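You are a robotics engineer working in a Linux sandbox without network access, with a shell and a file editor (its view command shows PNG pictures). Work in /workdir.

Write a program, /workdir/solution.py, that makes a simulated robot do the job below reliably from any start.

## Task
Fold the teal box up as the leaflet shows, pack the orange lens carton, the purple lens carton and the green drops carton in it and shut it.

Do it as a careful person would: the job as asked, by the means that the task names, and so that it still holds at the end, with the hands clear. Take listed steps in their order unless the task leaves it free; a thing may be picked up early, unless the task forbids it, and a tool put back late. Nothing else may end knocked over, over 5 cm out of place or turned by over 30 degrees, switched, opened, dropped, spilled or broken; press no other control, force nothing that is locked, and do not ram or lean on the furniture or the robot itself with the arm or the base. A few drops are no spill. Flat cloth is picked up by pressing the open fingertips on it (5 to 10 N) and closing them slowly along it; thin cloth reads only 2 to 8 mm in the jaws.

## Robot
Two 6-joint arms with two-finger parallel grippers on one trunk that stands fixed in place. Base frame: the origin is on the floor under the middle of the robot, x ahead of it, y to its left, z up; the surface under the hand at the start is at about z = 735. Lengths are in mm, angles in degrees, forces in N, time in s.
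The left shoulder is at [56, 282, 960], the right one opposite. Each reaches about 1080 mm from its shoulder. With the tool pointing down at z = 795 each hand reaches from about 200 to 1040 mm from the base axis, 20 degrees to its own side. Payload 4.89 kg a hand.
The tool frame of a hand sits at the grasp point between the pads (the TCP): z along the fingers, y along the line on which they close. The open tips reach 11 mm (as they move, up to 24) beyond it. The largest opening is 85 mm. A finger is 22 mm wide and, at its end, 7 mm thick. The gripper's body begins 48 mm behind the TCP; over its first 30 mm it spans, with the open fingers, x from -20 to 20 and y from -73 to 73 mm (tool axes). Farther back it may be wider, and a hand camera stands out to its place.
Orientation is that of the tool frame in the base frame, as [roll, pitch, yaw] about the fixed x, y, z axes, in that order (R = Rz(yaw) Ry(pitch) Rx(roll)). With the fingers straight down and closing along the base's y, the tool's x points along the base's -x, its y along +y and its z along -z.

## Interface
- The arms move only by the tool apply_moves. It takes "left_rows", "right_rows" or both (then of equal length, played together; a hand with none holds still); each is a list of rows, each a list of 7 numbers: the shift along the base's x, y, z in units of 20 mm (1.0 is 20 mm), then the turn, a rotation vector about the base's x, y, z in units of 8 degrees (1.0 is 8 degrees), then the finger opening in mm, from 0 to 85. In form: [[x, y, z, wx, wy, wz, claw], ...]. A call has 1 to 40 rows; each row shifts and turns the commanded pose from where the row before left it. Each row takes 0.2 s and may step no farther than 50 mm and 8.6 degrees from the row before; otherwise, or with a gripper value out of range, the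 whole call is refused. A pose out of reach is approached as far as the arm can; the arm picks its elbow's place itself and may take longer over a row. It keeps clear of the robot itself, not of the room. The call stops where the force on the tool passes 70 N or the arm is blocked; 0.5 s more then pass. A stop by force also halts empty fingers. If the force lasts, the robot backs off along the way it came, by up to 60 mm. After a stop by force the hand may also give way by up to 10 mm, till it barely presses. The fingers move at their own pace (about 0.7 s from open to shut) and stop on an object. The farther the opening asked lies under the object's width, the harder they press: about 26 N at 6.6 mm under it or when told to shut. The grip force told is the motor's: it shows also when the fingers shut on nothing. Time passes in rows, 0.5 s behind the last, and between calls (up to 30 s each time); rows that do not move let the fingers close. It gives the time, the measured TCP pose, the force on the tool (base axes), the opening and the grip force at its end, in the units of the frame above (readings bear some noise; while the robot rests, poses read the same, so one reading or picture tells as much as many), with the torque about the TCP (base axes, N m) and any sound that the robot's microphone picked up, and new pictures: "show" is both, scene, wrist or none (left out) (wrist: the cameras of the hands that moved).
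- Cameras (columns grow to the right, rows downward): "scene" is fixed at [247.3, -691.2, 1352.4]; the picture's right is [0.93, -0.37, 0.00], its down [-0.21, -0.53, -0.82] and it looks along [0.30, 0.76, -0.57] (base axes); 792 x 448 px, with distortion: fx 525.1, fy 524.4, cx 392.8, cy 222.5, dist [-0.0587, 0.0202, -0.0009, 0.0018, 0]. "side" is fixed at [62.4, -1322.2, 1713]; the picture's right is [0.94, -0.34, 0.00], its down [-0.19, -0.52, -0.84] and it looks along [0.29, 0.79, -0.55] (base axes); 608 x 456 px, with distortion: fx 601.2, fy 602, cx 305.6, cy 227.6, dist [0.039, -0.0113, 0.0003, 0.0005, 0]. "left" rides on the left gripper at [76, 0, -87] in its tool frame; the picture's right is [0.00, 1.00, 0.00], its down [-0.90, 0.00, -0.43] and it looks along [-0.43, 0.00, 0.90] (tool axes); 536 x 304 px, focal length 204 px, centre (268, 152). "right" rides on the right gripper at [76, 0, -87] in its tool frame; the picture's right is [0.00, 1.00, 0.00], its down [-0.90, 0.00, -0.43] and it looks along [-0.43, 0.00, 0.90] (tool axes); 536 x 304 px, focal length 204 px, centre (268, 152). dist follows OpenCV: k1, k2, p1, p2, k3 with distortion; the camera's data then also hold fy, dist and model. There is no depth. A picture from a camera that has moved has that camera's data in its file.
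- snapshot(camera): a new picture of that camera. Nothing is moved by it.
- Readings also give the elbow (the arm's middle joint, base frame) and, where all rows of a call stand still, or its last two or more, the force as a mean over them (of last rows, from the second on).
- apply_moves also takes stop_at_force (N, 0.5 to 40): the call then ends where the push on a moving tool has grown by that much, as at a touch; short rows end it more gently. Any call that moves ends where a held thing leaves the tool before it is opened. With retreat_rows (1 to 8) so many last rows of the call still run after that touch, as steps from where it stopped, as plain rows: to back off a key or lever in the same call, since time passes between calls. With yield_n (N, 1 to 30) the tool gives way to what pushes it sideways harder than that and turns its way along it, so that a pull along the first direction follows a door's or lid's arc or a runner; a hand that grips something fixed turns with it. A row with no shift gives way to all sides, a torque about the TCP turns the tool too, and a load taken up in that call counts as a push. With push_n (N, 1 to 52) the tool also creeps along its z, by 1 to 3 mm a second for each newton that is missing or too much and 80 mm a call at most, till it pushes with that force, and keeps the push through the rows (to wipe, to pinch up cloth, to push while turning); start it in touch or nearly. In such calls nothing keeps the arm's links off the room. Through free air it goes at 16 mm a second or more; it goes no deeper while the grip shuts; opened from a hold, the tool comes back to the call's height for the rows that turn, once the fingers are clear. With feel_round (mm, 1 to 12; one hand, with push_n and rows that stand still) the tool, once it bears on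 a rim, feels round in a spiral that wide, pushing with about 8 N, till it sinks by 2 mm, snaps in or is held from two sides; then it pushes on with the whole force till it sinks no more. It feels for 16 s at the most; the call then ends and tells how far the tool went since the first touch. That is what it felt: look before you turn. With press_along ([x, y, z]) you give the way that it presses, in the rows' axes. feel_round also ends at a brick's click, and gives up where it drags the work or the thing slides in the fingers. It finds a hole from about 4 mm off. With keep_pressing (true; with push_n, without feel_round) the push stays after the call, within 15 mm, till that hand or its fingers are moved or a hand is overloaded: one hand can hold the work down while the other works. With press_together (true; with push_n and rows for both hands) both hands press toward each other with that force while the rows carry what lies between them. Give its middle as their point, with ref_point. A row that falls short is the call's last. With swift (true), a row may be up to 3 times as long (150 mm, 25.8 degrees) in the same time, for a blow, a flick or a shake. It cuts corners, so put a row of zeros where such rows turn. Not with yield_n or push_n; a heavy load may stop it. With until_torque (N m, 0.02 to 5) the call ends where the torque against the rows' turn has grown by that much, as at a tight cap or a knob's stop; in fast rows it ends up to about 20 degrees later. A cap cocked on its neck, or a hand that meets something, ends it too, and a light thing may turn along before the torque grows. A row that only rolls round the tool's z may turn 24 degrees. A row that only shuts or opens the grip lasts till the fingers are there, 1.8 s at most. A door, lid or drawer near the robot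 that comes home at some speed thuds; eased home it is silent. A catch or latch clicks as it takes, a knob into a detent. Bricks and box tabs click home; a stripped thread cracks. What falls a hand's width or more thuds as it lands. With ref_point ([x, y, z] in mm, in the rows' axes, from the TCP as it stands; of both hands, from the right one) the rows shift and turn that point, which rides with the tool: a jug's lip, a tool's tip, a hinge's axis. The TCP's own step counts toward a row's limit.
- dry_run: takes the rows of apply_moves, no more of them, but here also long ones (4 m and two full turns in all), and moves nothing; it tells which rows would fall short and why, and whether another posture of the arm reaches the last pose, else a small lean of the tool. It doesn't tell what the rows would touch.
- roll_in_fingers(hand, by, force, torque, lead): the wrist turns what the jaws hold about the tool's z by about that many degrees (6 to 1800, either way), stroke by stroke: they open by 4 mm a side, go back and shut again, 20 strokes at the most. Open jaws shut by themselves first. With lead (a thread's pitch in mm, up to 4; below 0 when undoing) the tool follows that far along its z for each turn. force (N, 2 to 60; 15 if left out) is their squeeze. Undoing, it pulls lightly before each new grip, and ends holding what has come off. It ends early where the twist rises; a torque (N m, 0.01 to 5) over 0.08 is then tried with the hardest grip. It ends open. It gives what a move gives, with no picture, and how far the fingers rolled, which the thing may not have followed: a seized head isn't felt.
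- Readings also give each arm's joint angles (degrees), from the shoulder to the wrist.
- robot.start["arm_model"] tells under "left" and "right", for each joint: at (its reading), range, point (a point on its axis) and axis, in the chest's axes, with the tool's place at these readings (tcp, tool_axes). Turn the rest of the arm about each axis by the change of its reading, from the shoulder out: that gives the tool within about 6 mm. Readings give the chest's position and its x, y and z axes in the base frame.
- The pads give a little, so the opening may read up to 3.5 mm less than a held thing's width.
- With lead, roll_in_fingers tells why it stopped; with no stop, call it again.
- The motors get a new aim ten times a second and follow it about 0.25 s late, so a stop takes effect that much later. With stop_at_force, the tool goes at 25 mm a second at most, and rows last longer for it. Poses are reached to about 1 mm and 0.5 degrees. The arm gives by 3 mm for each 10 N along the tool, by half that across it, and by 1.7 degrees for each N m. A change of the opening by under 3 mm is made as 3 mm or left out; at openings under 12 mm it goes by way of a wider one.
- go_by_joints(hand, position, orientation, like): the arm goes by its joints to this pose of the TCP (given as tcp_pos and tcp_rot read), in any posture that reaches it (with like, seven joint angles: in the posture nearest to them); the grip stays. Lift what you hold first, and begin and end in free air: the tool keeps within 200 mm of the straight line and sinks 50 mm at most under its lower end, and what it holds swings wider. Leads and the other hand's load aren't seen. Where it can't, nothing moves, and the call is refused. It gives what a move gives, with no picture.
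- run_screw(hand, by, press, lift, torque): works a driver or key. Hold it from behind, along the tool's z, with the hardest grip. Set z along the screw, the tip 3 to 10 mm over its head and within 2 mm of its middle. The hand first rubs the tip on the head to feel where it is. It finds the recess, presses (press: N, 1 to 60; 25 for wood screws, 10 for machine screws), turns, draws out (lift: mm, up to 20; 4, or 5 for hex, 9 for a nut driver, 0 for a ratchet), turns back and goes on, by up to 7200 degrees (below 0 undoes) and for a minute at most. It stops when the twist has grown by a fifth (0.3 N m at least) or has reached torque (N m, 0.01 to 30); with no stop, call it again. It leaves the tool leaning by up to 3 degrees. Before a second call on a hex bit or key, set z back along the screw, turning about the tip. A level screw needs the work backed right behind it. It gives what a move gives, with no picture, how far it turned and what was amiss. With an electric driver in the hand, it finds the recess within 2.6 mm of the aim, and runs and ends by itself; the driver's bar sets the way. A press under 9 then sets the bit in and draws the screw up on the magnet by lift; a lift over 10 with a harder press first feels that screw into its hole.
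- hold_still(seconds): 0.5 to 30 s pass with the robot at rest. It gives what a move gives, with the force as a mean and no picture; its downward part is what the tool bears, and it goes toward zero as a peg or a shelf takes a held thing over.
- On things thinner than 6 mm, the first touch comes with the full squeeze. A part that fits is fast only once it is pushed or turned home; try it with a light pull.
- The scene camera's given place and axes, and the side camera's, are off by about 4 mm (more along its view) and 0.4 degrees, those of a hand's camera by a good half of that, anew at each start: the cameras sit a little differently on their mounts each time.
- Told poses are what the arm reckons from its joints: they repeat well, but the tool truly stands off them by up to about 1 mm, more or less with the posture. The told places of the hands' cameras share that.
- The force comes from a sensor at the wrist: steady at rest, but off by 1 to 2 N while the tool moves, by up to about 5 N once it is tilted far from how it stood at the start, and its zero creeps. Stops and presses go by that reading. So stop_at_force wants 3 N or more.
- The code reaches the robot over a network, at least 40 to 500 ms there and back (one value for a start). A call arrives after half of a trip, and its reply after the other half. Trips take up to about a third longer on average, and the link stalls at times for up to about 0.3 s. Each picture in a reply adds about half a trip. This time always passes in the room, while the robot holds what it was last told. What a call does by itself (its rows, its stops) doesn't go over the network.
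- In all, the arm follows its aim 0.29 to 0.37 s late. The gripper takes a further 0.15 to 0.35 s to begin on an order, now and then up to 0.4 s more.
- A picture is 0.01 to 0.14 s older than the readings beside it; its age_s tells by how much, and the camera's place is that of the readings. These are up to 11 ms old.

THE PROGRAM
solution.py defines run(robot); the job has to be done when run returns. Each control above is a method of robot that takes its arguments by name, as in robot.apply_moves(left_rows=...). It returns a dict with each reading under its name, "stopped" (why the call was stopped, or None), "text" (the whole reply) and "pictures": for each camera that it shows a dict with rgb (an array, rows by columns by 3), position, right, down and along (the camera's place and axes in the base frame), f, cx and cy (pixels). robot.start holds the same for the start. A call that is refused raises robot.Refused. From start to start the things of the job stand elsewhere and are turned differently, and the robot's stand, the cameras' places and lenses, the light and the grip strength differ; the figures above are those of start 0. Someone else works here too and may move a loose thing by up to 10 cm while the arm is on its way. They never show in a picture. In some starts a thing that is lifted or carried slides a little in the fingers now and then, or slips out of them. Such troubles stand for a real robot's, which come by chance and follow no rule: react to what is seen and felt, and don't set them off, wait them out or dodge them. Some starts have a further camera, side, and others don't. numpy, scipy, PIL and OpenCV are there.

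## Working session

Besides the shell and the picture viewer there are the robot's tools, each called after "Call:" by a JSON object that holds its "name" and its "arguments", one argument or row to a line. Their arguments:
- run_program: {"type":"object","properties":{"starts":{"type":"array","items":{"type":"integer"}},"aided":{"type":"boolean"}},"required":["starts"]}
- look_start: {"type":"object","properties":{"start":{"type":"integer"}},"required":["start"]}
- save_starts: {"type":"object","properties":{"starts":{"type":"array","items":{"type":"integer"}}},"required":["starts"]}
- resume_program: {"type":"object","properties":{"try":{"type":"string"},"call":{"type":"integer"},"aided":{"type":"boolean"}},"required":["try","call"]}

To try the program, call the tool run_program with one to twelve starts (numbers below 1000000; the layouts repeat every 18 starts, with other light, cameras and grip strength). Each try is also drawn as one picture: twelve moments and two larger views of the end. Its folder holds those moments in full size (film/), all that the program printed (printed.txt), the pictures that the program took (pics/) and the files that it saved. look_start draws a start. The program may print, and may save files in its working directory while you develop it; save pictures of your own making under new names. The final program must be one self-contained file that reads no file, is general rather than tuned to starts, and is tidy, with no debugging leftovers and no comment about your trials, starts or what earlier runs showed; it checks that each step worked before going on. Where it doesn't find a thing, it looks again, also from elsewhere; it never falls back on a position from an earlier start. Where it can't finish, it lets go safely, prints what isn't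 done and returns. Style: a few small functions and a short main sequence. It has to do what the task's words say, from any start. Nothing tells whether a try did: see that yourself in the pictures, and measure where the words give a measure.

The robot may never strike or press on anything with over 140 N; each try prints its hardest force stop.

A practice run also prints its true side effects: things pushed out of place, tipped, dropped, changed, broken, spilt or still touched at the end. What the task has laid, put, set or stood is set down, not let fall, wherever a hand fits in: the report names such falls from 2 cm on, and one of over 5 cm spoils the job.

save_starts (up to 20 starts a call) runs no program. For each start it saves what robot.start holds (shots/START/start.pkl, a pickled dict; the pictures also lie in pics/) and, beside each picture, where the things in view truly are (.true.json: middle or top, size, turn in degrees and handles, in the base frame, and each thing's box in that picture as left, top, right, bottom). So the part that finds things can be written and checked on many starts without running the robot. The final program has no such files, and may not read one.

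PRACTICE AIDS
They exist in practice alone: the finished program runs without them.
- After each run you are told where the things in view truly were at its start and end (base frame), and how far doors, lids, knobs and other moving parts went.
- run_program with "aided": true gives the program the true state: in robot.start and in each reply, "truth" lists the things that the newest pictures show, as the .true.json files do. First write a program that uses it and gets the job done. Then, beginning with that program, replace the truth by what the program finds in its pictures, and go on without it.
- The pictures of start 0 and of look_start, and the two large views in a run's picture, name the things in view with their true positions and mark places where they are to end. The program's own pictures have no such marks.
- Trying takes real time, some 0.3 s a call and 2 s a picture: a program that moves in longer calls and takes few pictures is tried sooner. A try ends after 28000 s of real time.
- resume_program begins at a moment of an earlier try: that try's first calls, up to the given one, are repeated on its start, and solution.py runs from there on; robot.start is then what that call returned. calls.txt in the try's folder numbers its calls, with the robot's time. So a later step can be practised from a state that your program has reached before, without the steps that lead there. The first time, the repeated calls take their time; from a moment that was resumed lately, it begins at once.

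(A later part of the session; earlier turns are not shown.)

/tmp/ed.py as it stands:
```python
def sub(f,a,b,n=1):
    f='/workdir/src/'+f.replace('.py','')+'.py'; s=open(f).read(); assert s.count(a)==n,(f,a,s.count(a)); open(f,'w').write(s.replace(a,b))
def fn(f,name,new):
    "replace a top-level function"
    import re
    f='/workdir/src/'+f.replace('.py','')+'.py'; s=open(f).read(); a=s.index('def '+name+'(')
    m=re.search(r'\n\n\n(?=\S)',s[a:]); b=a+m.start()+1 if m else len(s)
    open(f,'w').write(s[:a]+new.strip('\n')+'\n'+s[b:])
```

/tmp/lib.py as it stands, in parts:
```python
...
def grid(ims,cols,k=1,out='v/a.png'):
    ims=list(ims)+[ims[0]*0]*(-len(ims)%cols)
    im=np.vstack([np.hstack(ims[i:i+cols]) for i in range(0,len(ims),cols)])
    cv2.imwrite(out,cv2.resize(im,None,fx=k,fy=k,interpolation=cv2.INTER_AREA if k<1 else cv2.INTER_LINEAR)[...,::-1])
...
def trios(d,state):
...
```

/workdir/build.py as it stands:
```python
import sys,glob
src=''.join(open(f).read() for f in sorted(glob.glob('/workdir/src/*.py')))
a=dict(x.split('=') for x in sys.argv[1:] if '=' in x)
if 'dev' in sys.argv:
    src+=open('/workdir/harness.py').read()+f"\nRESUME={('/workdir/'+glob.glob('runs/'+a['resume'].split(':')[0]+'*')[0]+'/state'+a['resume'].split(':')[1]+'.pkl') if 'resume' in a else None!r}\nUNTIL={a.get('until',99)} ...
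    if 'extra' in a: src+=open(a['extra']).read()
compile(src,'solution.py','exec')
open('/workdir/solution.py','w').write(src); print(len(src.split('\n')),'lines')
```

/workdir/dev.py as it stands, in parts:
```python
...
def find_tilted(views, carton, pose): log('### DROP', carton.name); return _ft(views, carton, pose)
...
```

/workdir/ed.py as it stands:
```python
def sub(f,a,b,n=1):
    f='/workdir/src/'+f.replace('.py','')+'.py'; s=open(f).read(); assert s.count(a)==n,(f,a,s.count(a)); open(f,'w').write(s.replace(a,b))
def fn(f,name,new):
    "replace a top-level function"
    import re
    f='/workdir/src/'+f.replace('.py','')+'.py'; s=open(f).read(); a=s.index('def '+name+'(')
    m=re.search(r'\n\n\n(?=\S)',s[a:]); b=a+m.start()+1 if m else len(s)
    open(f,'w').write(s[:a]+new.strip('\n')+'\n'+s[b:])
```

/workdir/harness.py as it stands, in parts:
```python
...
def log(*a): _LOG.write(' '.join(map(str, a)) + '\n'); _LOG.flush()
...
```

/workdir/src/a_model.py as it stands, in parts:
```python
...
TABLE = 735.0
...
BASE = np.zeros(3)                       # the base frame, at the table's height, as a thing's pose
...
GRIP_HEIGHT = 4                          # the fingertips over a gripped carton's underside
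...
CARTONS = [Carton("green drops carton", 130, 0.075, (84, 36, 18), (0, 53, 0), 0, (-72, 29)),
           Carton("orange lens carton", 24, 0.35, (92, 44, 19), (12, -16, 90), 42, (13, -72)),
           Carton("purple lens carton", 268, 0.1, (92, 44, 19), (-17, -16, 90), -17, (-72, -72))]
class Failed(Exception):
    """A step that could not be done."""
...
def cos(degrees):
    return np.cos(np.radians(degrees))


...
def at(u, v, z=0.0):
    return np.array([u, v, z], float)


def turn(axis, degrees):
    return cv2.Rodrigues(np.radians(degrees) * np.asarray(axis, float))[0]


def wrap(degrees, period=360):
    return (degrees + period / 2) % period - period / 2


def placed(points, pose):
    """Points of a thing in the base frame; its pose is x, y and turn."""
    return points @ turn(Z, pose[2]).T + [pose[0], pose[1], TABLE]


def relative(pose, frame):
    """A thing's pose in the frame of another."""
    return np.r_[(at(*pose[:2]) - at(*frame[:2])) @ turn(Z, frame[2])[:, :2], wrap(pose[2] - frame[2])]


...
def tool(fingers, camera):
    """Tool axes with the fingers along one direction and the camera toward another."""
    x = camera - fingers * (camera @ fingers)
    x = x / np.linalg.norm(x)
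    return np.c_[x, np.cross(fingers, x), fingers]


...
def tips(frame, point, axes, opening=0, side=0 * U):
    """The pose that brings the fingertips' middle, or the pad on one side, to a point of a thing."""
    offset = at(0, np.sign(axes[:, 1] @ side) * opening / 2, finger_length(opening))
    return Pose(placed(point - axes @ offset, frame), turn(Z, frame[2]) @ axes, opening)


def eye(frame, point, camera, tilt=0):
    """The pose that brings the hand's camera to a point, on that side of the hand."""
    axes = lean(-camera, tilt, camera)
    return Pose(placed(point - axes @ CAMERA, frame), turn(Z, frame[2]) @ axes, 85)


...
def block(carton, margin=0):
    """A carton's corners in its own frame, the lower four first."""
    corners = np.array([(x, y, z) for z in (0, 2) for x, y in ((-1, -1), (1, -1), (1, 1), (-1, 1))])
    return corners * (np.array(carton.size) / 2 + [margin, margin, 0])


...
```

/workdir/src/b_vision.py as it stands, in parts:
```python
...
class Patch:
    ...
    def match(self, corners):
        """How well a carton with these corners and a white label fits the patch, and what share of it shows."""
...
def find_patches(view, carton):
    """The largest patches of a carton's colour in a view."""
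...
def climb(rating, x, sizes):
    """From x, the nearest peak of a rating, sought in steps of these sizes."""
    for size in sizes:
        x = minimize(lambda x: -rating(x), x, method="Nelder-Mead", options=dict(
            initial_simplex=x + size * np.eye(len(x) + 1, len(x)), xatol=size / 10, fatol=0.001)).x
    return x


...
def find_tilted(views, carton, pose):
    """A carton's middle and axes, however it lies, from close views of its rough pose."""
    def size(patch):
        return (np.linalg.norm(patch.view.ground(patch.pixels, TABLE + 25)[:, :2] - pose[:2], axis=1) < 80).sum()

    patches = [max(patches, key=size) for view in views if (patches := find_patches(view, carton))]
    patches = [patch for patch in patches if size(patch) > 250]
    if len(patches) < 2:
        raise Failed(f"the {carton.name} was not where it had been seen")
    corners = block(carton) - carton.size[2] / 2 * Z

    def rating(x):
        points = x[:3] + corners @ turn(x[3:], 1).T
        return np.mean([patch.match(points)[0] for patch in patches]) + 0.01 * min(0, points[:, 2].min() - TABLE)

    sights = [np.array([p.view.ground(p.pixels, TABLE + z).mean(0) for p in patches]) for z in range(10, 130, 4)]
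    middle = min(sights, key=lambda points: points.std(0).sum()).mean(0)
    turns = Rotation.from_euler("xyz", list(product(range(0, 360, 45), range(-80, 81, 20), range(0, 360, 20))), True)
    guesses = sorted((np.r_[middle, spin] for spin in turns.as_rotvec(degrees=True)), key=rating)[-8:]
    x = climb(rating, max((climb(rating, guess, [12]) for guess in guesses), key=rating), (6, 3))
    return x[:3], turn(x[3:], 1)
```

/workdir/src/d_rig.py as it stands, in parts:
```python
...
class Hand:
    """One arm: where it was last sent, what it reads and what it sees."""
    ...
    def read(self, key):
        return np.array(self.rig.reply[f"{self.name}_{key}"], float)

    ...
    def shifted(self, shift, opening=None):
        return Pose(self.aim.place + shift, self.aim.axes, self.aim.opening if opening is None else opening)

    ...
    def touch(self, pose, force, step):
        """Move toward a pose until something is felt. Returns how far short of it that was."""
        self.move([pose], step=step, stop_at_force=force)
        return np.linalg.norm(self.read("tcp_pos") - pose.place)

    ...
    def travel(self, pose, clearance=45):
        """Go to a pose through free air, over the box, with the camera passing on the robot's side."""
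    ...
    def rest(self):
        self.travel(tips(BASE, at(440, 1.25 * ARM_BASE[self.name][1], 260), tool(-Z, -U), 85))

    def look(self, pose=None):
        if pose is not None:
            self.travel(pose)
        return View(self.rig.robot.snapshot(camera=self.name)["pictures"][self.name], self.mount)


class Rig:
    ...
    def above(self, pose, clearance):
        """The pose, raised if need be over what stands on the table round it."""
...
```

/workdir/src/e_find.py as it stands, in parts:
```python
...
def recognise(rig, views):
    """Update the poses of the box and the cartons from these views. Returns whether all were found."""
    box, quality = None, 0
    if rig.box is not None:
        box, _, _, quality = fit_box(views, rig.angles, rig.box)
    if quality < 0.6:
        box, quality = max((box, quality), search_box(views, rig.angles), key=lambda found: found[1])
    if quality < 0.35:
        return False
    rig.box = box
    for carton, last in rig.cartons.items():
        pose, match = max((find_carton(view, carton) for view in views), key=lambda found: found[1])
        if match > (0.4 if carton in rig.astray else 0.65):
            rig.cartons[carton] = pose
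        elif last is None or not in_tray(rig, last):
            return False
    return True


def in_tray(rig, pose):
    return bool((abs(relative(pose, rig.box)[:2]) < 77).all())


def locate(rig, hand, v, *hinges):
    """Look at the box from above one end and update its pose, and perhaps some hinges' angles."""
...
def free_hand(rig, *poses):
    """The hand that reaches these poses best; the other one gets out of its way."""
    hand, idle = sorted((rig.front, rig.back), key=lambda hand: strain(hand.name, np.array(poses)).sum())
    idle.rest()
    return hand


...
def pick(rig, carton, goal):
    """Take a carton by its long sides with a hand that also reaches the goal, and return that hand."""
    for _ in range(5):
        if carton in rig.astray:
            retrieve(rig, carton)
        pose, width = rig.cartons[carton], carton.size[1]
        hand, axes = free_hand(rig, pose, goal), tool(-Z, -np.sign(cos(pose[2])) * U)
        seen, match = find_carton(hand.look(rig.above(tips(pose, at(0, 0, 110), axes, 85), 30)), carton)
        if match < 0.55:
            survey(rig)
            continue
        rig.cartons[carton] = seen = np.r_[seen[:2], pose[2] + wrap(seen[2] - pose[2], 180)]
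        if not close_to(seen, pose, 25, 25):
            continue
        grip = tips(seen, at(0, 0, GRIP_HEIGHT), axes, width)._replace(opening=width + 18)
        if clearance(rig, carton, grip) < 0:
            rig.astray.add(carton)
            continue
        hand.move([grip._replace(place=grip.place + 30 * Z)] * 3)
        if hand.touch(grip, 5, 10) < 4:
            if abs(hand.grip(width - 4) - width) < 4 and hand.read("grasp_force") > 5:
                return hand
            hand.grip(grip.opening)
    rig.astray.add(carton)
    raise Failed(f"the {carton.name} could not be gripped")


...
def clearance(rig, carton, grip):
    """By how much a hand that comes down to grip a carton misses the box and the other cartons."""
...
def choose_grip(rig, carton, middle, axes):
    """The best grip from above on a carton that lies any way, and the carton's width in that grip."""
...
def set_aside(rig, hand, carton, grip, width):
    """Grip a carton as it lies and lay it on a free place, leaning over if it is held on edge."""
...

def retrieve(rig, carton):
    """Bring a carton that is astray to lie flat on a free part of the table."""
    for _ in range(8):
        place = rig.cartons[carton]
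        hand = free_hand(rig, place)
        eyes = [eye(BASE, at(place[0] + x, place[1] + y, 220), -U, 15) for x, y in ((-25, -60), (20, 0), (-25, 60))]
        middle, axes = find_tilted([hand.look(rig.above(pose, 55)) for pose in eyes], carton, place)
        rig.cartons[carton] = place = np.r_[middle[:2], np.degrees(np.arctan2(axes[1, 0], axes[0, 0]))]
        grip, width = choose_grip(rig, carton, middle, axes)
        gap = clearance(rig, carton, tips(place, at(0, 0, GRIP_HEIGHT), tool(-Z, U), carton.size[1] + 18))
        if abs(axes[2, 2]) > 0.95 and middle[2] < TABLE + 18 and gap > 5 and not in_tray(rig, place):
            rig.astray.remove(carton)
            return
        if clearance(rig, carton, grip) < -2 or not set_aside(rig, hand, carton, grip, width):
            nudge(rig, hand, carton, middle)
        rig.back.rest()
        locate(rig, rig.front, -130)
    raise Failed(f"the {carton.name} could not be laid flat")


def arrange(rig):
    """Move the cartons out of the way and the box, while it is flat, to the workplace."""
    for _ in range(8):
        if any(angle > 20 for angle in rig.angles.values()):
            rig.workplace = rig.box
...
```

```bash
cd /workdir; cat > /tmp/t9.py <<'E'
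exec(open('/tmp/lib.py').read())
T=trios('runs/049_start24','runs/047_start24/state268.pkl')
t=T[2]; c=t['carton']; print(t['truth'],t['files'])
P=[find_patches(v,c)[0] for v in t['views']]
corners = block(c) - c.size[2] / 2 * Z
def rate(m,R): return [round(float(p.match(m+corners@R.T)[0]),2) for p in P]
print('true',rate(at(518,-12,747),turn(Z,74)))
m,R=find_tilted(t['views'],c,t['truth'][:3]); print(m,rate(m,R))
ims=[]
for v,p in zip(t['views'],P):
    shown = np.clip(v.chroma / c.chroma - 0.5, 0, 1) * (abs(wrap(v.hue - c.hue)) < 22)
    im=np.uint8(np.clip(v.rgb*170,0,255)); im[...,0]=np.where(shown>.5,255,im[...,0]); ims.append(im[:250,100:-100])
grid(ims,3,1.5)
E
python3 /tmp/t9.py
```

```text
[518 -12 747  74   0] ['runs/049_start24/pics/383_right.png', 'runs/049_start24/pics/385_right.png', 'runs/049_start24/pics/387_right.png']
true [0.75, 0.91, 0.84]
[508.4  -9.2 758.4] [0.66, 0.76, 0.8]
```

View /workdir/v/a.png

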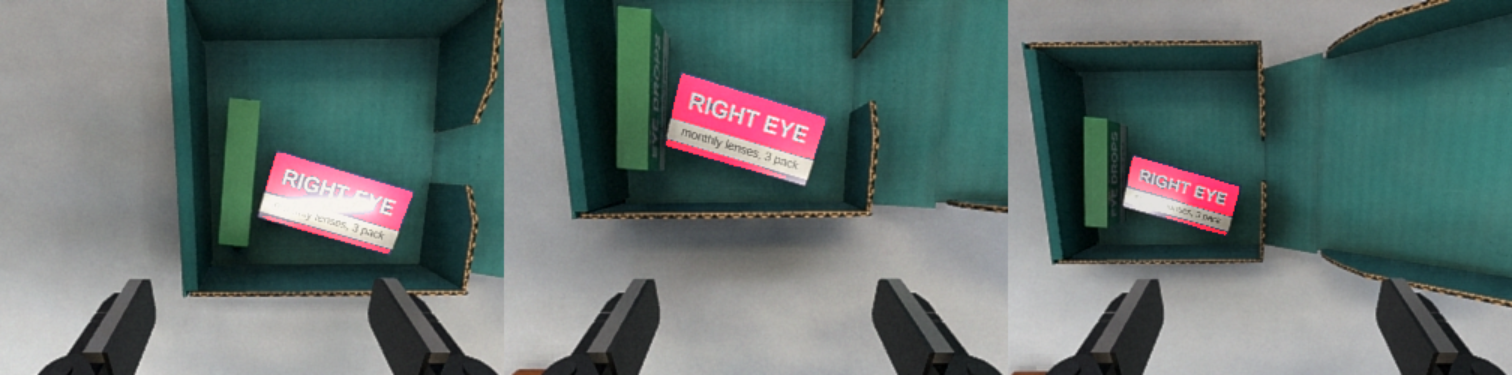

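```bash
cd /workdir; python3 - <<'E'
exec(open('/workdir/ed.py').read())
sub('b_vision','''    middle = min(sights, key=lambda points: points.std(0).sum()).mean(0)
    turns = Rotation.from_euler("xyz", list(product(range(0, 360, 45), range(-80, 81, 20), range(0, 360, 20))), True)
    guesses = sorted((np.r_[middle, spin] for spin in turns.as_rotvec(degrees=True)), key=rating)[-8:]
    x = climb(rating, max((climb(rating, guess, [12]) for guess in guesses), key=rating), (6, 3))
''','''    surface, fits = min(sights, key=lambda points: points.std(0).sum()).mean(0), []
    for roll in range(0, 360, 45):
        turns = Rotation.from_euler("xyz", list(product([roll], range(-80, 81, 20), range(0, 360, 15))), True)
        middles = surface - 10 * Z - turns.apply(7 * V) * (cos(roll) > 0.5)
        fits.append(climb(rating, max(np.c_[middles, turns.as_rotvec(degrees=True)], key=rating), [8]))
    x = climb(rating, max(fits, key=rating), (6, 3))
''')
E
cat > /tmp/t9.py <<'E'
exec(open('/tmp/lib.py').read())
T=trios('runs/049_start24','runs/047_start24/state268.pkl')
def show(V,c,tr):
    t=time.time(); m,R=find_tilted(V,c,np.array(tr[:3],float)); print(c.name[0],tr,m,f'yaw {np.degrees(np.arctan2(R[1,0],R[0,0])):.0f} tilt {np.degrees(np.arccos(R[2,2])):.0f} pitch {np.degrees(np.arcsin(R[2,0])):.0f}',round(time.time()-t))
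for t in T: show(t['views'],t['carton'],t['truth'])
show(T[2]['views'],CARTONS[0],[499,-73,756,175,90]); show(T[4]['views'],CARTONS[0],[487,-94,756,174,90])
T=trios('runs/048_start24','runs/047_start24/state268.pkl')
for i in (0,1,7,9,10,13): show(T[i]['views'],CARTONS[0],T[i]['truth'] if i!=7 else [487,-148,744,0,180])
E
python3 /tmp/t9.py
```

```text
o [384 -15 776   0  48] [384.7 -13.2 775.8] yaw -0 tilt 48 pitch 48 10
o [ 743 -174  744 -180    0] [ 743.1 -173.2  744.6] yaw 180 tilt 0 pitch -0 7
p [518 -12 747  74   0] [518.6 -11.1 745.9] yaw 73 tilt 3 pitch 0 8
p [510 -24 747  73   0] [510.7 -22.9 746.5] yaw 72 tilt 5 pitch 0 8
p [503 -34 747  72   0] [503.  -33.5 745.6] yaw 72 tilt 1 pitch -0 7
p [496 -44 747  72   0] [496.8 -43.4 746.1] yaw 71 tilt 4 pitch 0 6
g [499, -73, 756, 175, 90] [500.  -74.4 759.9] yaw 175 tilt 99 pitch -3 8
g [487, -94, 756, 174, 90] [487.6 -95.3 759.5] yaw 174 tilt 99 pitch -3 7
g [ 487 -129  774  -90   53] [ 487.2 -127.9  774.1] yaw 89 tilt 126 pitch 54 10
g [ 735 -174  744    0    0] [ 735.8 -172.7  745.2] yaw 0 tilt 2 pitch -2 7
g [487, -148, 744, 0, 180] [ 488.1 -146.5  745.1] yaw -0 tilt 177 pitch 0 7
g [496 -74 756   0  90] [496.6 -71.9 757.1] yaw 0 tilt 95 pitch 1 8
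g [495 -54 747   0   0] [495.3 -52.7 747.3] yaw 0 tilt 2 pitch -0 9
g [495 -45 747   0   0] [496.1 -43.8 747.1] yaw 0 tilt 1 pitch -1 7
```

```bash
cd /workdir; python3 - <<'E'
exec(open('/workdir/ed.py').read())
fn('e_find','nudge','''
def draw_away(rig, hand, middle):
    """Set shut fingertips on a carton beside the box and draw it into the open."""
    way = (middle - placed(0 * U, rig.box)) * [1, 1, 0]
    hand.travel(rig.above(tips(BASE, at(*middle[:2], 100), tool(-Z, -U)), 30))
    hand.touch(tips(BASE, at(*middle[:2], 8), tool(-Z, -U)), 4, 5)
    hand.move([hand.aim] * 4 + [hand.shifted(45 * way / np.linalg.norm(way))] * 3, step=2.5, push_n=6)


def push_inward(rig, hand, middle, across):
    """Straddle the wall that keeps the fingers from a carton in the box, and push the carton off it."""
    heading = turn(Z, rig.box[2])
    point, across = (middle - placed(0 * U, rig.box)) @ heading, across @ heading
    out = max((U, -U, V, -V), key=lambda way: (way @ point) * abs(way @ across))
    along = rig.near if out[1] else -V

    def pad(reach, z):
        return rig.tips(reach * out + np.clip(point @ along, -45, 45) * along + z * Z, tool(-Z, along), 52, -out)

    hand.travel(pad(69, 75))
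    hand.move([pad(69, 49), pad(75.5, 49)], step=6)
    hand.touch(pad(75.5, 10), 4, 5)
    hand.touch(hand.shifted(heading @ (-30 * out + 2 * Z)), 8, 4)
    hand.move([hand.shifted(heading @ (4 * out + z * Z)) for z in (0, 70)], step=15)
''')
fn('e_find','retrieve','''
def retrieve(rig, carton):
    """Bring a carton that is astray to lie flat on a free part of the table."""
    for _ in range(6):
        pose = rig.cartons[carton]
        hand = free_hand(rig, pose)
        eyes = [eye(BASE, at(pose[0] + x, pose[1] + y, 220), -U, 15) for x, y in ((-25, -60), (20, 0), (-25, 60))]
        middle, axes = find_tilted([hand.look(rig.above(spot, 55)) for spot in eyes], carton, pose)
        rig.cartons[carton] = pose = np.r_[middle[:2], np.degrees(np.arctan2(axes[1, 0], axes[0, 0]))]
        gap = clearance(rig, carton, tips(pose, at(0, 0, GRIP_HEIGHT), tool(-Z, U), carton.size[1] + 18))
        if abs(axes[2, 2]) > 0.95 and middle[2] < TABLE + 18 and gap > 5 and not in_tray(rig, pose):
            rig.astray.remove(carton)
            return
        grip, width = choose_grip(rig, carton, middle, axes)
        if clearance(rig, carton, grip) < -8 or not set_aside(rig, hand, carton, grip, width):
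            if in_tray(rig, pose):
                push_inward(rig, hand, middle, grip.axes[:, 1])
            else:
                draw_away(rig, hand, middle)
        rig.back.rest()
        locate(rig, rig.front, -130)
    rig.astray.remove(carton)
    raise Failed(f"the {carton.name} could not be laid flat")
''')
sub('e_find','''        if match > (0.4 if carton in rig.astray else 0.65):
            rig.cartons[carton] = pose
        elif last is None or not in_tray(rig, last):
''','''        if match > (0.35 if carton in rig.astray else 0.65):
            rig.cartons[carton] = pose
        elif last is None or carton in rig.astray or not in_tray(rig, last):
''')
E
cat > dev.py <<'E'

LIMIT = 1750
_carry, _move, DROP = carry, Hand.move, {'left': 2, 'now': None, 'done': set()}
def carry(rig, hand, carton, goal, bottom=0.0):
    if 'rng' not in DROP:
        DROP['rng'] = np.random.default_rng(int(abs(rig.box[0] * 1000))); DROP['done'].add(CARTONS[DROP['rng'].integers(4) % 3])
    if bottom and carton not in DROP['done']:
        DROP['done'].add(carton); DROP['now'] = (goal, DROP['rng'].uniform(25, 150), carton)
    _carry(rig, hand, carton, goal, bottom)
def move(self, poses, **k):
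    if DROP['now'] and len(poses) > 4:
        goal, d, carton = DROP['now']; DROP['now'] = None
        i = int(np.argmin([abs(np.linalg.norm(p.place[:2] - goal[:2]) - d) for p in poses]))
        log('### DROP', carton.name, relative(np.r_[poses[i].place[:2], 0], self.rig.box)[:2])
        poses = poses[:i] + [p._replace(opening=carton.size[1] + 4) for p in poses[i:]]
    return _move(self, poses, **k)
Hand.move = move
E
python3 build.py dev; python3 mock.py 2>&1 | tail -3;  python3 build.py dev extra=dev.py
```

```text
1327 lines
done
t 814.1999999999994
1344 lines
```

Call:
{"name": "run_program", "arguments": {
  "starts": [36,37,38,39,40,43,45,46,48,51,52,53],
  "aided": true
}}

```text
start 36: the program ran to its end; ended at 1752 s after 559 calls; force stops 0; side effects: none; picture: runs/050_start36/film.png
truly, at the start (base frame, mm): teal box middle [433.0, 164.0, 736.0], turned -35.0 degrees; orange lens carton middle [409.0, -90.0, 744.0], turned 121.0 degrees; teal box inside top [434.0, 166.0, 738.0], turned -35.0 degrees; purple lens carton middle [400.0, -223.0, 744.0], turned -96.0 degrees; green drops carton middle [565.0, -49.0, 744.0], turned 175.0 degrees; teal box back wall middle [494.0, 253.0, 736.0], turned to -0.0 degrees (shut 90.0, open 0.0); teal box right back ear middle [578.0, 194.0, 736.0], turned to 0.0 degrees (shut 90.0, open 0.0); teal box lid middle [553.0, 338.0, 736.0], turned to 0.0 degrees (shut 90.0, open 0.0); teal box right lid wing middle [631.0, 289.0, 736.0], turned to 0.0 degrees (shut 90.0, open 0.0); teal box left back ear middle [409.0, 311.0, 736.0], turned to 0.0 degrees (shut 90.0, open 0.0); teal box right side middle [518.0, 106.0, 736.0], turned to -0.0 degrees (shut 90.0, open 0.0); teal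 box left lid wing middle [478.0, 394.0, 736.0], turned to 0.0 degrees (shut 90.0, open 0.0); teal box lid flap middle [608.0, 419.0, 736.0], turned to 0.0 degrees (shut 90.0, open 0.0); teal box right front ear middle [456.0, 17.0, 736.0], turned to -0.0 degrees (shut 90.0, open 0.0); teal box left side middle [348.0, 223.0, 736.0], turned to -0.0 degrees (shut 90.0, open 0.0); box leaflet middle [831.0, 111.0, 868.0], turned -73.0 degrees
truly, at the end (base frame, mm): teal box middle [463.0, -22.0, 736.0], turned 1.0 degrees; orange lens carton middle [430.0, -389.0, 744.0], turned -90.0 degrees; teal box inside top [463.0, -20.0, 738.0], turned 1.0 degrees; purple lens carton middle [550.0, -388.0, 744.0], turned -90.0 degrees; green drops carton middle [462.0, 28.0, 747.0], turned -179.0 degrees; teal box right lid wing middle [531.0, 157.0, 832.0], turned to 90.2 degrees (shut 90.0, open 0.0); teal box lid flap middle [457.0, 226.0, 880.0], turned to 53.5 degrees (shut 90.0, open 0.0); teal box lid middle [459.0, 165.0, 813.0], turned to -0.6 degrees (shut 90.0, open 0.0); teal box left lid wing middle [388.0, 154.0, 832.0], turned to 94.4 degrees (shut 90.0, open 0.0); teal box right back ear middle [508.0, 59.0, 762.0], turned to 87.9 degrees (shut 90.0, open 0.0); teal box back wall middle [460.0, 81.0, 752.0], turned to 36.7 degrees (shut 90.0, open 0.0); teal box left back ear middle [414.0, 56.0, 763.0], turned to 88.8 degrees (shut 90.0, open 0.0); teal box right side middle [539.0, -20.0, 763.0], turned to 91.4 degrees (shut 90.0, open 0.0); teal box left side middle [386.0, -23.0, 763.0], turned to 89.4 degrees (shut 90.0, open 0.0); teal box wall top middle [465.0, -100.0, 790.0], turned to 88.4 degrees (shut 90.0, open 0.0); teal box inner wall middle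 [465.0, -96.0, 764.0], turned to 90.9 degrees (shut 90.0, open 0.0)
truly, parts that move: teal box back wall turns from 90 (shut) to 0 (open) degrees: -0 at the start, -1.5 to 87.9 on the way, 36.7 at the end; teal box right back ear turns from 90 (shut) to 0 (open) degrees: 0 at the start, -20.1 to 151 on the way, 87.9 at the end; teal box lid turns from 90 (shut) to 0 (open) degrees: 0 at the start, -0.9 to 0.7 on the way, -0.6 at the end; teal box right lid wing turns from 90 (shut) to 0 (open) degrees: 0 at the start, 0 to 161.1 on the way, 90.2 at the end; teal box left back ear turns from 90 (shut) to 0 (open) degrees: 0 at the start, -19 to 151.2 on the way, 88.8 at the end; teal box right side turns from 90 (shut) to 0 (open) degrees: -0 at the start, -0 to 143.6 on the way, 91.4 at the end; teal box left lid wing turns from 90 (shut) to 0 (open) degrees: 0 at the start, 0 to 159.6 on the way, 94.4 at the end; teal box lid flap turns from 90 (shut) to 0 (open) degrees: 0 at the start, 0 to 96.8 on the way, 53.5 at the end
Could not pack the cartons: the green drops carton slipped
Could not pack the cartons: the green drops carton could not be laid flat
EXCEPTION  apply_moves
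    if r['t'] > LIMIT: raise RuntimeError('time limit')
                       ^^^^^^^^^^^^^^^^^^^^^^^^^^^^^^^^
RuntimeError: time limit

start 37: the program ran to its end; ended at 1548 s after 555 calls; force stops 1, the hardest at 75 N; side effects: none; picture: runs/050_start37/film.png
truly, at the start (base frame, mm): teal box middle [454.0, 60.0, 736.0], turned 33.0 degrees; orange lens carton middle [705.0, -192.0, 744.0], turned 29.0 degrees; teal box inside top [453.0, 61.0, 738.0], turned 33.0 degrees; purple lens carton middle [427.0, -228.0, 744.0], turned -87.0 degrees; green drops carton middle [545.0, -234.0, 744.0], turned 116.0 degrees; teal box right side middle [541.0, 116.0, 736.0], turned to -0.0 degrees (shut 90.0, open 0.0); teal box right front ear middle [598.0, 25.0, 736.0], turned to -0.0 degrees (shut 90.0, open 0.0); teal box front wall middle [512.0, -31.0, 736.0], turned to -0.0 degrees (shut 90.0, open 0.0); teal box right back ear middle [482.0, 206.0, 736.0], turned to 0.0 degrees (shut 90.0, open 0.0); teal box wall top middle [528.0, -56.0, 736.0], turned to -0.0 degrees (shut 90.0, open 0.0); teal box back wall middle [395.0, 151.0, 736.0], turned to -0.0 degrees (shut 90.0, open 0.0); teal box inner wall middle [544.0, -81.0, 736.0], turned to -0.0 degrees (shut 90.0, open 0.0); teal box left side middle [367.0, 4.0, 736.0], turned to -0.0 degrees (shut 90.0, open 0.0); teal box left front ear middle [425.0, -86.0, 736.0], turned to -0.0 degrees (shut 90.0, open 0.0); teal box right lid wing middle [416.0, 290.0, 736.0], turned to 0.0 degrees (shut 90.0, open 0.0); teal box left back ear middle [309.0, 95.0, 736.0], turned to 0.0 degrees (shut 90.0, open 0.0)
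truly, at the end (base frame, mm): teal box middle [511.0, -54.0, 736.0], turned -6.0 degrees; orange lens carton middle [552.0, -76.0, 747.0], turned 82.0 degrees; teal box inside top [511.0, -52.0, 738.0], turned -6.0 degrees; purple lens carton middle [493.0, -70.0, 747.0], turned 84.0 degrees; green drops carton middle [516.0, -2.0, 747.0], turned -6.0 degrees; teal box wall top middle [502.0, -132.0, 789.0], turned to 92.7 degrees (shut 90.0, open 0.0); teal box right front ear middle [549.0, -137.0, 763.0], turned to 89.6 degrees (shut 90.0, open 0.0); teal box front wall middle [502.0, -135.0, 763.0], turned to 89.5 degrees (shut 90.0, open 0.0); teal box lid flap middle [503.0, -124.0, 766.0], turned to 86.9 degrees (shut 90.0, open 0.0); teal box inner wall middle [503.0, -128.0, 763.0], turned to 86.5 degrees (shut 90.0, open 0.0); teal box left front ear middle [455.0, -127.0, 763.0], turned to 89.6 degrees (shut 90.0, open 0.0); teal box lid middle [511.0, -47.0, 789.0], turned to 92.8 degrees (shut 90.0, open 0.0); teal box right lid wing middle [583.0, -58.0, 768.0], turned to 90.3 degrees (shut 90.0, open 0.0); teal box right side middle [587.0, -62.0, 763.0], turned to 89.7 degrees (shut 90.0, open 0.0); teal box back wall middle [520.0, 28.0, 763.0], turned to 87.6 degrees (shut 90.0, open 0.0); teal box right back ear middle [566.0, 19.0, 763.0], turned to 89.5 degrees (shut 90.0, open 0.0)
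truly, parts that move: teal box right side turns from 90 (shut) to 0 (open) degrees: -0 at the start, -0 to 143.1 on the way, 89.7 at the end; teal box right front ear turns from 90 (shut) to 0 (open) degrees: -0 at the start, -18.7 to 151 on the way, 89.6 at the end; teal box front wall turns from 90 (shut) to 0 (open) degrees: -0 at the start, -0 to 91.6 on the way, 89.5 at the end; teal box right back ear turns from 90 (shut) to 0 (open) degrees: 0 at the start, -18.7 to 150.3 on the way, 89.5 at the end; teal box wall top turns from 90 (shut) to 0 (open) degrees: -0 at the start, -0.1 to 95 on the way, 92.7 at the end; teal box back wall turns from 90 (shut) to 0 (open) degrees: -0 at the start, -1.6 to 90.5 on the way, 87.6 at the end; teal box inner wall turns from 90 (shut) to 0 (open) degrees: -0 at the start, -0 to 127.6 on the way, 86.5 at the end; teal box left side turns from 90 (shut) to 0 (open) degrees: -0 at the start, -0 to 143 on the way, 89.5 at the end
Could not roll the front wall over and lock it: its tabs did not catch
Could not roll the front wall over and lock it: its tabs did not catch
Could not roll the front wall over and lock it: stopped in row 4 (right hand): the force on the tool passed its limit at 75 N (the readings are from after the s
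Could not pack the cartons: the orange lens carton slipped
Could not pack the cartons: it is out of reach
Could not pack the cartons: the purple lens carton slipped
done

start 38: the program ran to its end; ended at 1552 s after 541 calls; force stops 0; side effects: none; picture: runs/050_start38/film.png
truly, at the start (base frame, mm): teal box middle [452.0, 145.0, 736.0], turned 1.0 degrees; orange lens carton middle [559.0, -321.0, 744.0], turned 42.0 degrees; teal box inside top [452.0, 147.0, 738.0], turned 1.0 degrees; purple lens carton middle [389.0, -286.0, 744.0], turned -69.0 degrees; green drops carton middle [567.0, -116.0, 744.0], turned -111.0 degrees; teal box right side middle [556.0, 146.0, 736.0], turned to -0.0 degrees (shut 90.0, open 0.0); teal box right front ear middle [557.0, 38.0, 736.0], turned to -0.0 degrees (shut 90.0, open 0.0); teal box front wall middle [454.0, 37.0, 736.0], turned to -0.0 degrees (shut 90.0, open 0.0); teal box wall top middle [454.0, 7.0, 736.0], turned to -0.0 degrees (shut 90.0, open 0.0); box leaflet middle [813.0, 43.0, 868.0], turned -85.0 degrees; teal box right back ear middle [554.0, 253.0, 736.0], turned to 0.0 degrees (shut 90.0, open 0.0); teal box inner wall middle [454.0, -23.0, 736.0], turned to -0.0 degrees (shut 90.0, open 0.0); teal box back wall middle [451.0, 253.0, 736.0], turned to -0.0 degrees (shut 90.0, open 0.0); teal box left side middle [349.0, 144.0, 736.0], turned to -0.0 degrees (shut 90.0, open 0.0); teal box left front ear middle [351.0, 36.0, 736.0], turned to -0.0 degrees (shut 90.0, open 0.0); teal box left back ear middle [348.0, 251.0, 736.0], turned to 0.0 degrees (shut 90.0, open 0.0)
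truly, at the end (base frame, mm): teal box middle [465.0, -25.0, 736.0], turned 1.0 degrees; orange lens carton middle [733.0, -272.0, 744.0], turned 176.0 degrees; teal box inside top [465.0, -23.0, 738.0], turned 1.0 degrees; purple lens carton middle [457.0, -371.0, 744.0], turned 163.0 degrees; green drops carton middle [464.0, 29.0, 747.0], turned -180.0 degrees; teal box lid flap middle [462.0, 226.0, 878.0], turned to 52.7 degrees (shut 90.0, open 0.0); teal box lid middle [462.0, 163.0, 812.0], turned to -0.5 degrees (shut 90.0, open 0.0); teal box left lid wing middle [392.0, 153.0, 830.0], turned to 94.7 degrees (shut 90.0, open 0.0); teal box right lid wing middle [534.0, 154.0, 830.0], turned to 90.3 degrees (shut 90.0, open 0.0)
truly, parts that move: teal box right side turns from 90 (shut) to 0 (open) degrees: -0 at the start, -0 to 144.6 on the way, 89.3 at the end; teal box right front ear turns from 90 (shut) to 0 (open) degrees: -0 at the start, -22.8 to 151.1 on the way, 89.6 at the end; teal box front wall turns from 90 (shut) to 0 (open) degrees: -0 at the start, -0 to 90.5 on the way, 89.5 at the end; teal box wall top turns from 90 (shut) to 0 (open) degrees: -0 at the start, -0 to 92.6 on the way, 90.8 at the end; teal box right back ear turns from 90 (shut) to 0 (open) degrees: 0 at the start, -22.8 to 150.3 on the way, 88.1 at the end; teal box inner wall turns from 90 (shut) to 0 (open) degrees: -0 at the start, -0 to 125 on the way, 88.4 at the end; teal box back wall turns from 90 (shut) to 0 (open) degrees: -0 at the start, -1.4 to 85.2 on the way, 35.8 at the end; teal box left side turns from 90 (shut) to 0 (open) degrees: -0 at the start, -0 to 143.8 on the way, 89.3 at the end
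Could not pack the cartons: the orange lens carton slipped
Could not pack the cartons: it is out of reach
Could not pack the cartons: the purple lens carton slipped
Could not pack the cartons: it is out of reach
Could not pack the cartons: it is out of reach
Not done: pack the cartons

start 39: the program ran to its end; ended at 1398 s after 478 calls; force stops 0; side effects: none; picture: runs/050_start39/film.png
truly, at the start (base frame, mm): teal box middle [398.0, 132.0, 736.0], turned -25.0 degrees; orange lens carton middle [508.0, -350.0, 744.0], turned -9.0 degrees; teal box inside top [398.0, 133.0, 738.0], turned -25.0 degrees; purple lens carton middle [551.0, -198.0, 744.0], turned -6.0 degrees; green drops carton middle [312.0, -253.0, 744.0], turned -93.0 degrees; box leaflet middle [754.0, 122.0, 868.0], turned -86.0 degrees; teal box right back ear middle [536.0, 186.0, 736.0], turned to 0.0 degrees (shut 90.0, open 0.0); teal box right side middle [491.0, 89.0, 736.0], turned to -0.0 degrees (shut 90.0, open 0.0); teal box back wall middle [443.0, 230.0, 736.0], turned to -0.0 degrees (shut 90.0, open 0.0); teal box right lid wing middle [571.0, 288.0, 736.0], turned to 0.0 degrees (shut 90.0, open 0.0); teal box right front ear middle [447.0, -9.0, 736.0], turned to -0.0 degrees (shut 90.0, open 0.0); teal box lid middle [485.0, 324.0, 736.0], turned to 0.0 degrees (shut 90.0, open 0.0); teal box front wall middle [353.0, 33.0, 736.0], turned to -0.0 degrees (shut 90.0, open 0.0); teal box wall top middle [340.0, 6.0, 736.0], turned to -0.0 degrees (shut 90.0, open 0.0); teal box left back ear middle [349.0, 272.0, 736.0], turned to 0.0 degrees (shut 90.0, open 0.0); teal box left side middle [304.0, 174.0, 736.0], turned to -0.0 degrees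 (shut 90.0, open 0.0)
truly, at the end (base frame, mm): teal box middle [418.0, -37.0, 736.0], turned 1.0 degrees; orange lens carton middle [508.0, -350.0, 744.0], turned -9.0 degrees; teal box inside top [418.0, -35.0, 738.0], turned 1.0 degrees; purple lens carton middle [684.0, -203.0, 744.0], turned 90.0 degrees; green drops carton middle [400.0, -375.0, 744.0], turned -20.0 degrees; teal box lid flap middle [416.0, 211.0, 881.0], turned to 52.3 degrees (shut 90.0, open 0.0); teal box lid middle [416.0, 149.0, 814.0], turned to -0.4 degrees (shut 90.0, open 0.0); teal box right lid wing middle [488.0, 140.0, 832.0], turned to 89.9 degrees (shut 90.0, open 0.0); teal box left lid wing middle [346.0, 139.0, 832.0], turned to 94.3 degrees (shut 90.0, open 0.0)
truly, parts that move: teal box right back ear turns from 90 (shut) to 0 (open) degrees: 0 at the start, -22.4 to 150.5 on the way, 88.2 at the end; teal box right side turns from 90 (shut) to 0 (open) degrees: -0 at the start, -0 to 144.5 on the way, 89.5 at the end; teal box back wall turns from 90 (shut) to 0 (open) degrees: -0 at the start, -1.5 to 86.5 on the way, 36.7 at the end; teal box right lid wing turns from 90 (shut) to 0 (open) degrees: 0 at the start, 0 to 160.4 on the way, 89.9 at the end; teal box right front ear turns from 90 (shut) to 0 (open) degrees: -0 at the start, -22.5 to 151.1 on the way, 89.6 at the end; teal box lid turns from 90 (shut) to 0 (open) degrees: 0 at the start, -0.5 to 1.8 on the way, -0.4 at the end; teal box front wall turns from 90 (shut) to 0 (open) degrees: -0 at the start, -0 to 90.5 on the way, 89.5 at the end; teal box wall top turns from 90 (shut) to 0 (open) degrees: -0 at the start, -0.1 to 94.4 on the way, 92.4 at the end
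Could not pack the cartons: the green drops carton slipped
Could not pack the cartons: it is out of reach
Could not pack the cartons: it is out of reach
Could not pack the cartons: it is out of reach
Could not pack the cartons: it is out of reach
Not done: pack the cartons

start 40: the program ran to its end; ended at 1751 s after 625 calls; force stops 0; side effects: none; picture: runs/050_start40/film.png
truly, at the start (base frame, mm): teal box middle [470.0, 240.0, 736.0], turned 13.0 degrees; orange lens carton middle [420.0, -185.0, 744.0], turned -81.0 degrees; teal box inside top [470.0, 242.0, 738.0], turned 13.0 degrees; purple lens carton middle [516.0, -77.0, 744.0], turned 136.0 degrees; green drops carton middle [313.0, -8.0, 744.0], turned -5.0 degrees; teal box right side middle [571.0, 264.0, 736.0], turned to -0.0 degrees (shut 90.0, open 0.0); teal box back wall middle [445.0, 345.0, 736.0], turned to -0.0 degrees (shut 90.0, open 0.0); teal box right back ear middle [546.0, 368.0, 736.0], turned to 0.0 degrees (shut 90.0, open 0.0); teal box front wall middle [496.0, 135.0, 736.0], turned to -0.0 degrees (shut 90.0, open 0.0); teal box left side middle [370.0, 216.0, 736.0], turned to -0.0 degrees (shut 90.0, open 0.0); teal box right front ear middle [596.0, 159.0, 736.0], turned to -0.0 degrees (shut 90.0, open 0.0); teal box wall top middle [503.0, 106.0, 736.0], turned to -0.0 degrees (shut 90.0, open 0.0); box leaflet middle [758.0, 276.0, 868.0], turned -80.0 degrees; teal box left back ear middle [345.0, 320.0, 736.0], turned to 0.0 degrees (shut 90.0, open 0.0); teal box left front ear middle [395.0, 111.0, 736.0], turned to -0.0 degrees (shut 90.0, open 0.0); teal box inner wall middle [510.0, 77.0, 736.0], turned to -0.0 degrees (shut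 90.0, open 0.0)
truly, at the end (base frame, mm): teal box middle [449.0, -152.0, 736.0], turned -1.0 degrees; orange lens carton middle [719.0, -170.0, 744.0], turned 0.0 degrees; teal box inside top [449.0, -151.0, 738.0], turned -1.0 degrees; purple lens carton middle [714.0, -320.0, 744.0], turned -90.0 degrees; green drops carton middle [449.0, -102.0, 747.0], turned 179.0 degrees; teal box left back ear middle [403.0, -73.0, 763.0], turned to 88.5 degrees (shut 90.0, open 0.0); teal box right back ear middle [497.0, -74.0, 762.0], turned to 87.7 degrees (shut 90.0, open 0.0); teal box back wall middle [450.0, -49.0, 752.0], turned to 35.8 degrees (shut 90.0, open 0.0); teal box right side middle [525.0, -153.0, 763.0], turned to 91.3 degrees (shut 90.0, open 0.0); teal box left side middle [372.0, -151.0, 763.0], turned to 89.5 degrees (shut 90.0, open 0.0); teal box inner wall middle [448.0, -227.0, 763.0], turned to 86.6 degrees (shut 90.0, open 0.0); teal box wall top middle [448.0, -231.0, 789.0], turned to 92.6 degrees (shut 90.0, open 0.0); teal box front wall middle [447.0, -234.0, 763.0], turned to 89.5 degrees (shut 90.0, open 0.0); teal box right front ear middle [494.0, -231.0, 762.0], turned to 89.6 degrees (shut 90.0, open 0.0); teal box left front ear middle [400.0, -230.0, 763.0], turned to 89.6 degrees (shut 90.0, open 0.0); teal box lid middle [452.0, 35.0, 812.0], turned to -0.5 degrees (shut 90.0, open 0.0)
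truly, parts that move: teal box right side turns from 90 (shut) to 0 (open) degrees: -0 at the start, -0 to 145.9 on the way, 91.3 at the end; teal box back wall turns from 90 (shut) to 0 (open) degrees: -0 at the start, -1.6 to 86.4 on the way, 35.8 at the end; teal box right back ear turns from 90 (shut) to 0 (open) degrees: 0 at the start, -26.4 to 150.6 on the way, 87.7 at the end; teal box front wall turns from 90 (shut) to 0 (open) degrees: -0 at the start, -0 to 90.5 on the way, 89.5 at the end; teal box left side turns from 90 (shut) to 0 (open) degrees: -0 at the start, -0 to 144.5 on the way, 89.5 at the end; teal box right front ear turns from 90 (shut) to 0 (open) degrees: -0 at the start, -26.5 to 150.9 on the way, 89.6 at the end; teal box wall top turns from 90 (shut) to 0 (open) degrees: -0 at the start, -0.1 to 94.5 on the way, 92.6 at the end; teal box left back ear turns from 90 (shut) to 0 (open) degrees: 0 at the start, -22.6 to 151 on the way, 88.5 at the end
Could not pack the cartons: the green drops carton slipped
Could not pack the cartons: the orange lens carton slipped
EXCEPTION  apply_moves
    if r['t'] > LIMIT: raise RuntimeError('time limit')
                       ^^^^^^^^^^^^^^^^^^^^^^^^^^^^^^^^
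RuntimeError: time limit

start 43: the program ran to its end; ended at 1201 s after 438 calls; force stops 0; side effects: none; picture: runs/050_start43/film.png
truly, at the start (base frame, mm): teal box middle [463.0, 311.0, 736.0], turned -36.0 degrees; orange lens carton middle [362.0, -137.0, 744.0], turned 171.0 degrees; teal box inside top [464.0, 312.0, 738.0], turned -36.0 degrees; purple lens carton middle [380.0, -44.0, 744.0], turned -19.0 degrees; green drops carton middle [532.0, -165.0, 744.0], turned -131.0 degrees; teal box right side middle [547.0, 251.0, 736.0], turned to -0.0 degrees (shut 90.0, open 0.0); teal box right back ear middle [609.0, 338.0, 736.0], turned to 0.0 degrees (shut 90.0, open 0.0); teal box right front ear middle [484.0, 164.0, 736.0], turned to -0.0 degrees (shut 90.0, open 0.0); teal box back wall middle [526.0, 399.0, 736.0], turned to -0.0 degrees (shut 90.0, open 0.0); teal box front wall middle [400.0, 223.0, 736.0], turned to -0.0 degrees (shut 90.0, open 0.0); teal box wall top middle [383.0, 199.0, 736.0], turned to -0.0 degrees (shut 90.0, open 0.0); teal box right lid wing middle [663.0, 432.0, 736.0], turned to 0.0 degrees (shut 90.0, open 0.0); teal box left side middle [379.0, 371.0, 736.0], turned to -0.0 degrees (shut 90.0, open 0.0); box leaflet middle [829.0, 178.0, 868.0], turned -78.0 degrees; teal box inner wall middle [365.0, 175.0, 736.0], turned to -0.0 degrees (shut 90.0, open 0.0); teal box lid middle [586.0, 483.0, 736.0], turned to 0.0 degrees (shut 90.0, open 0.0)
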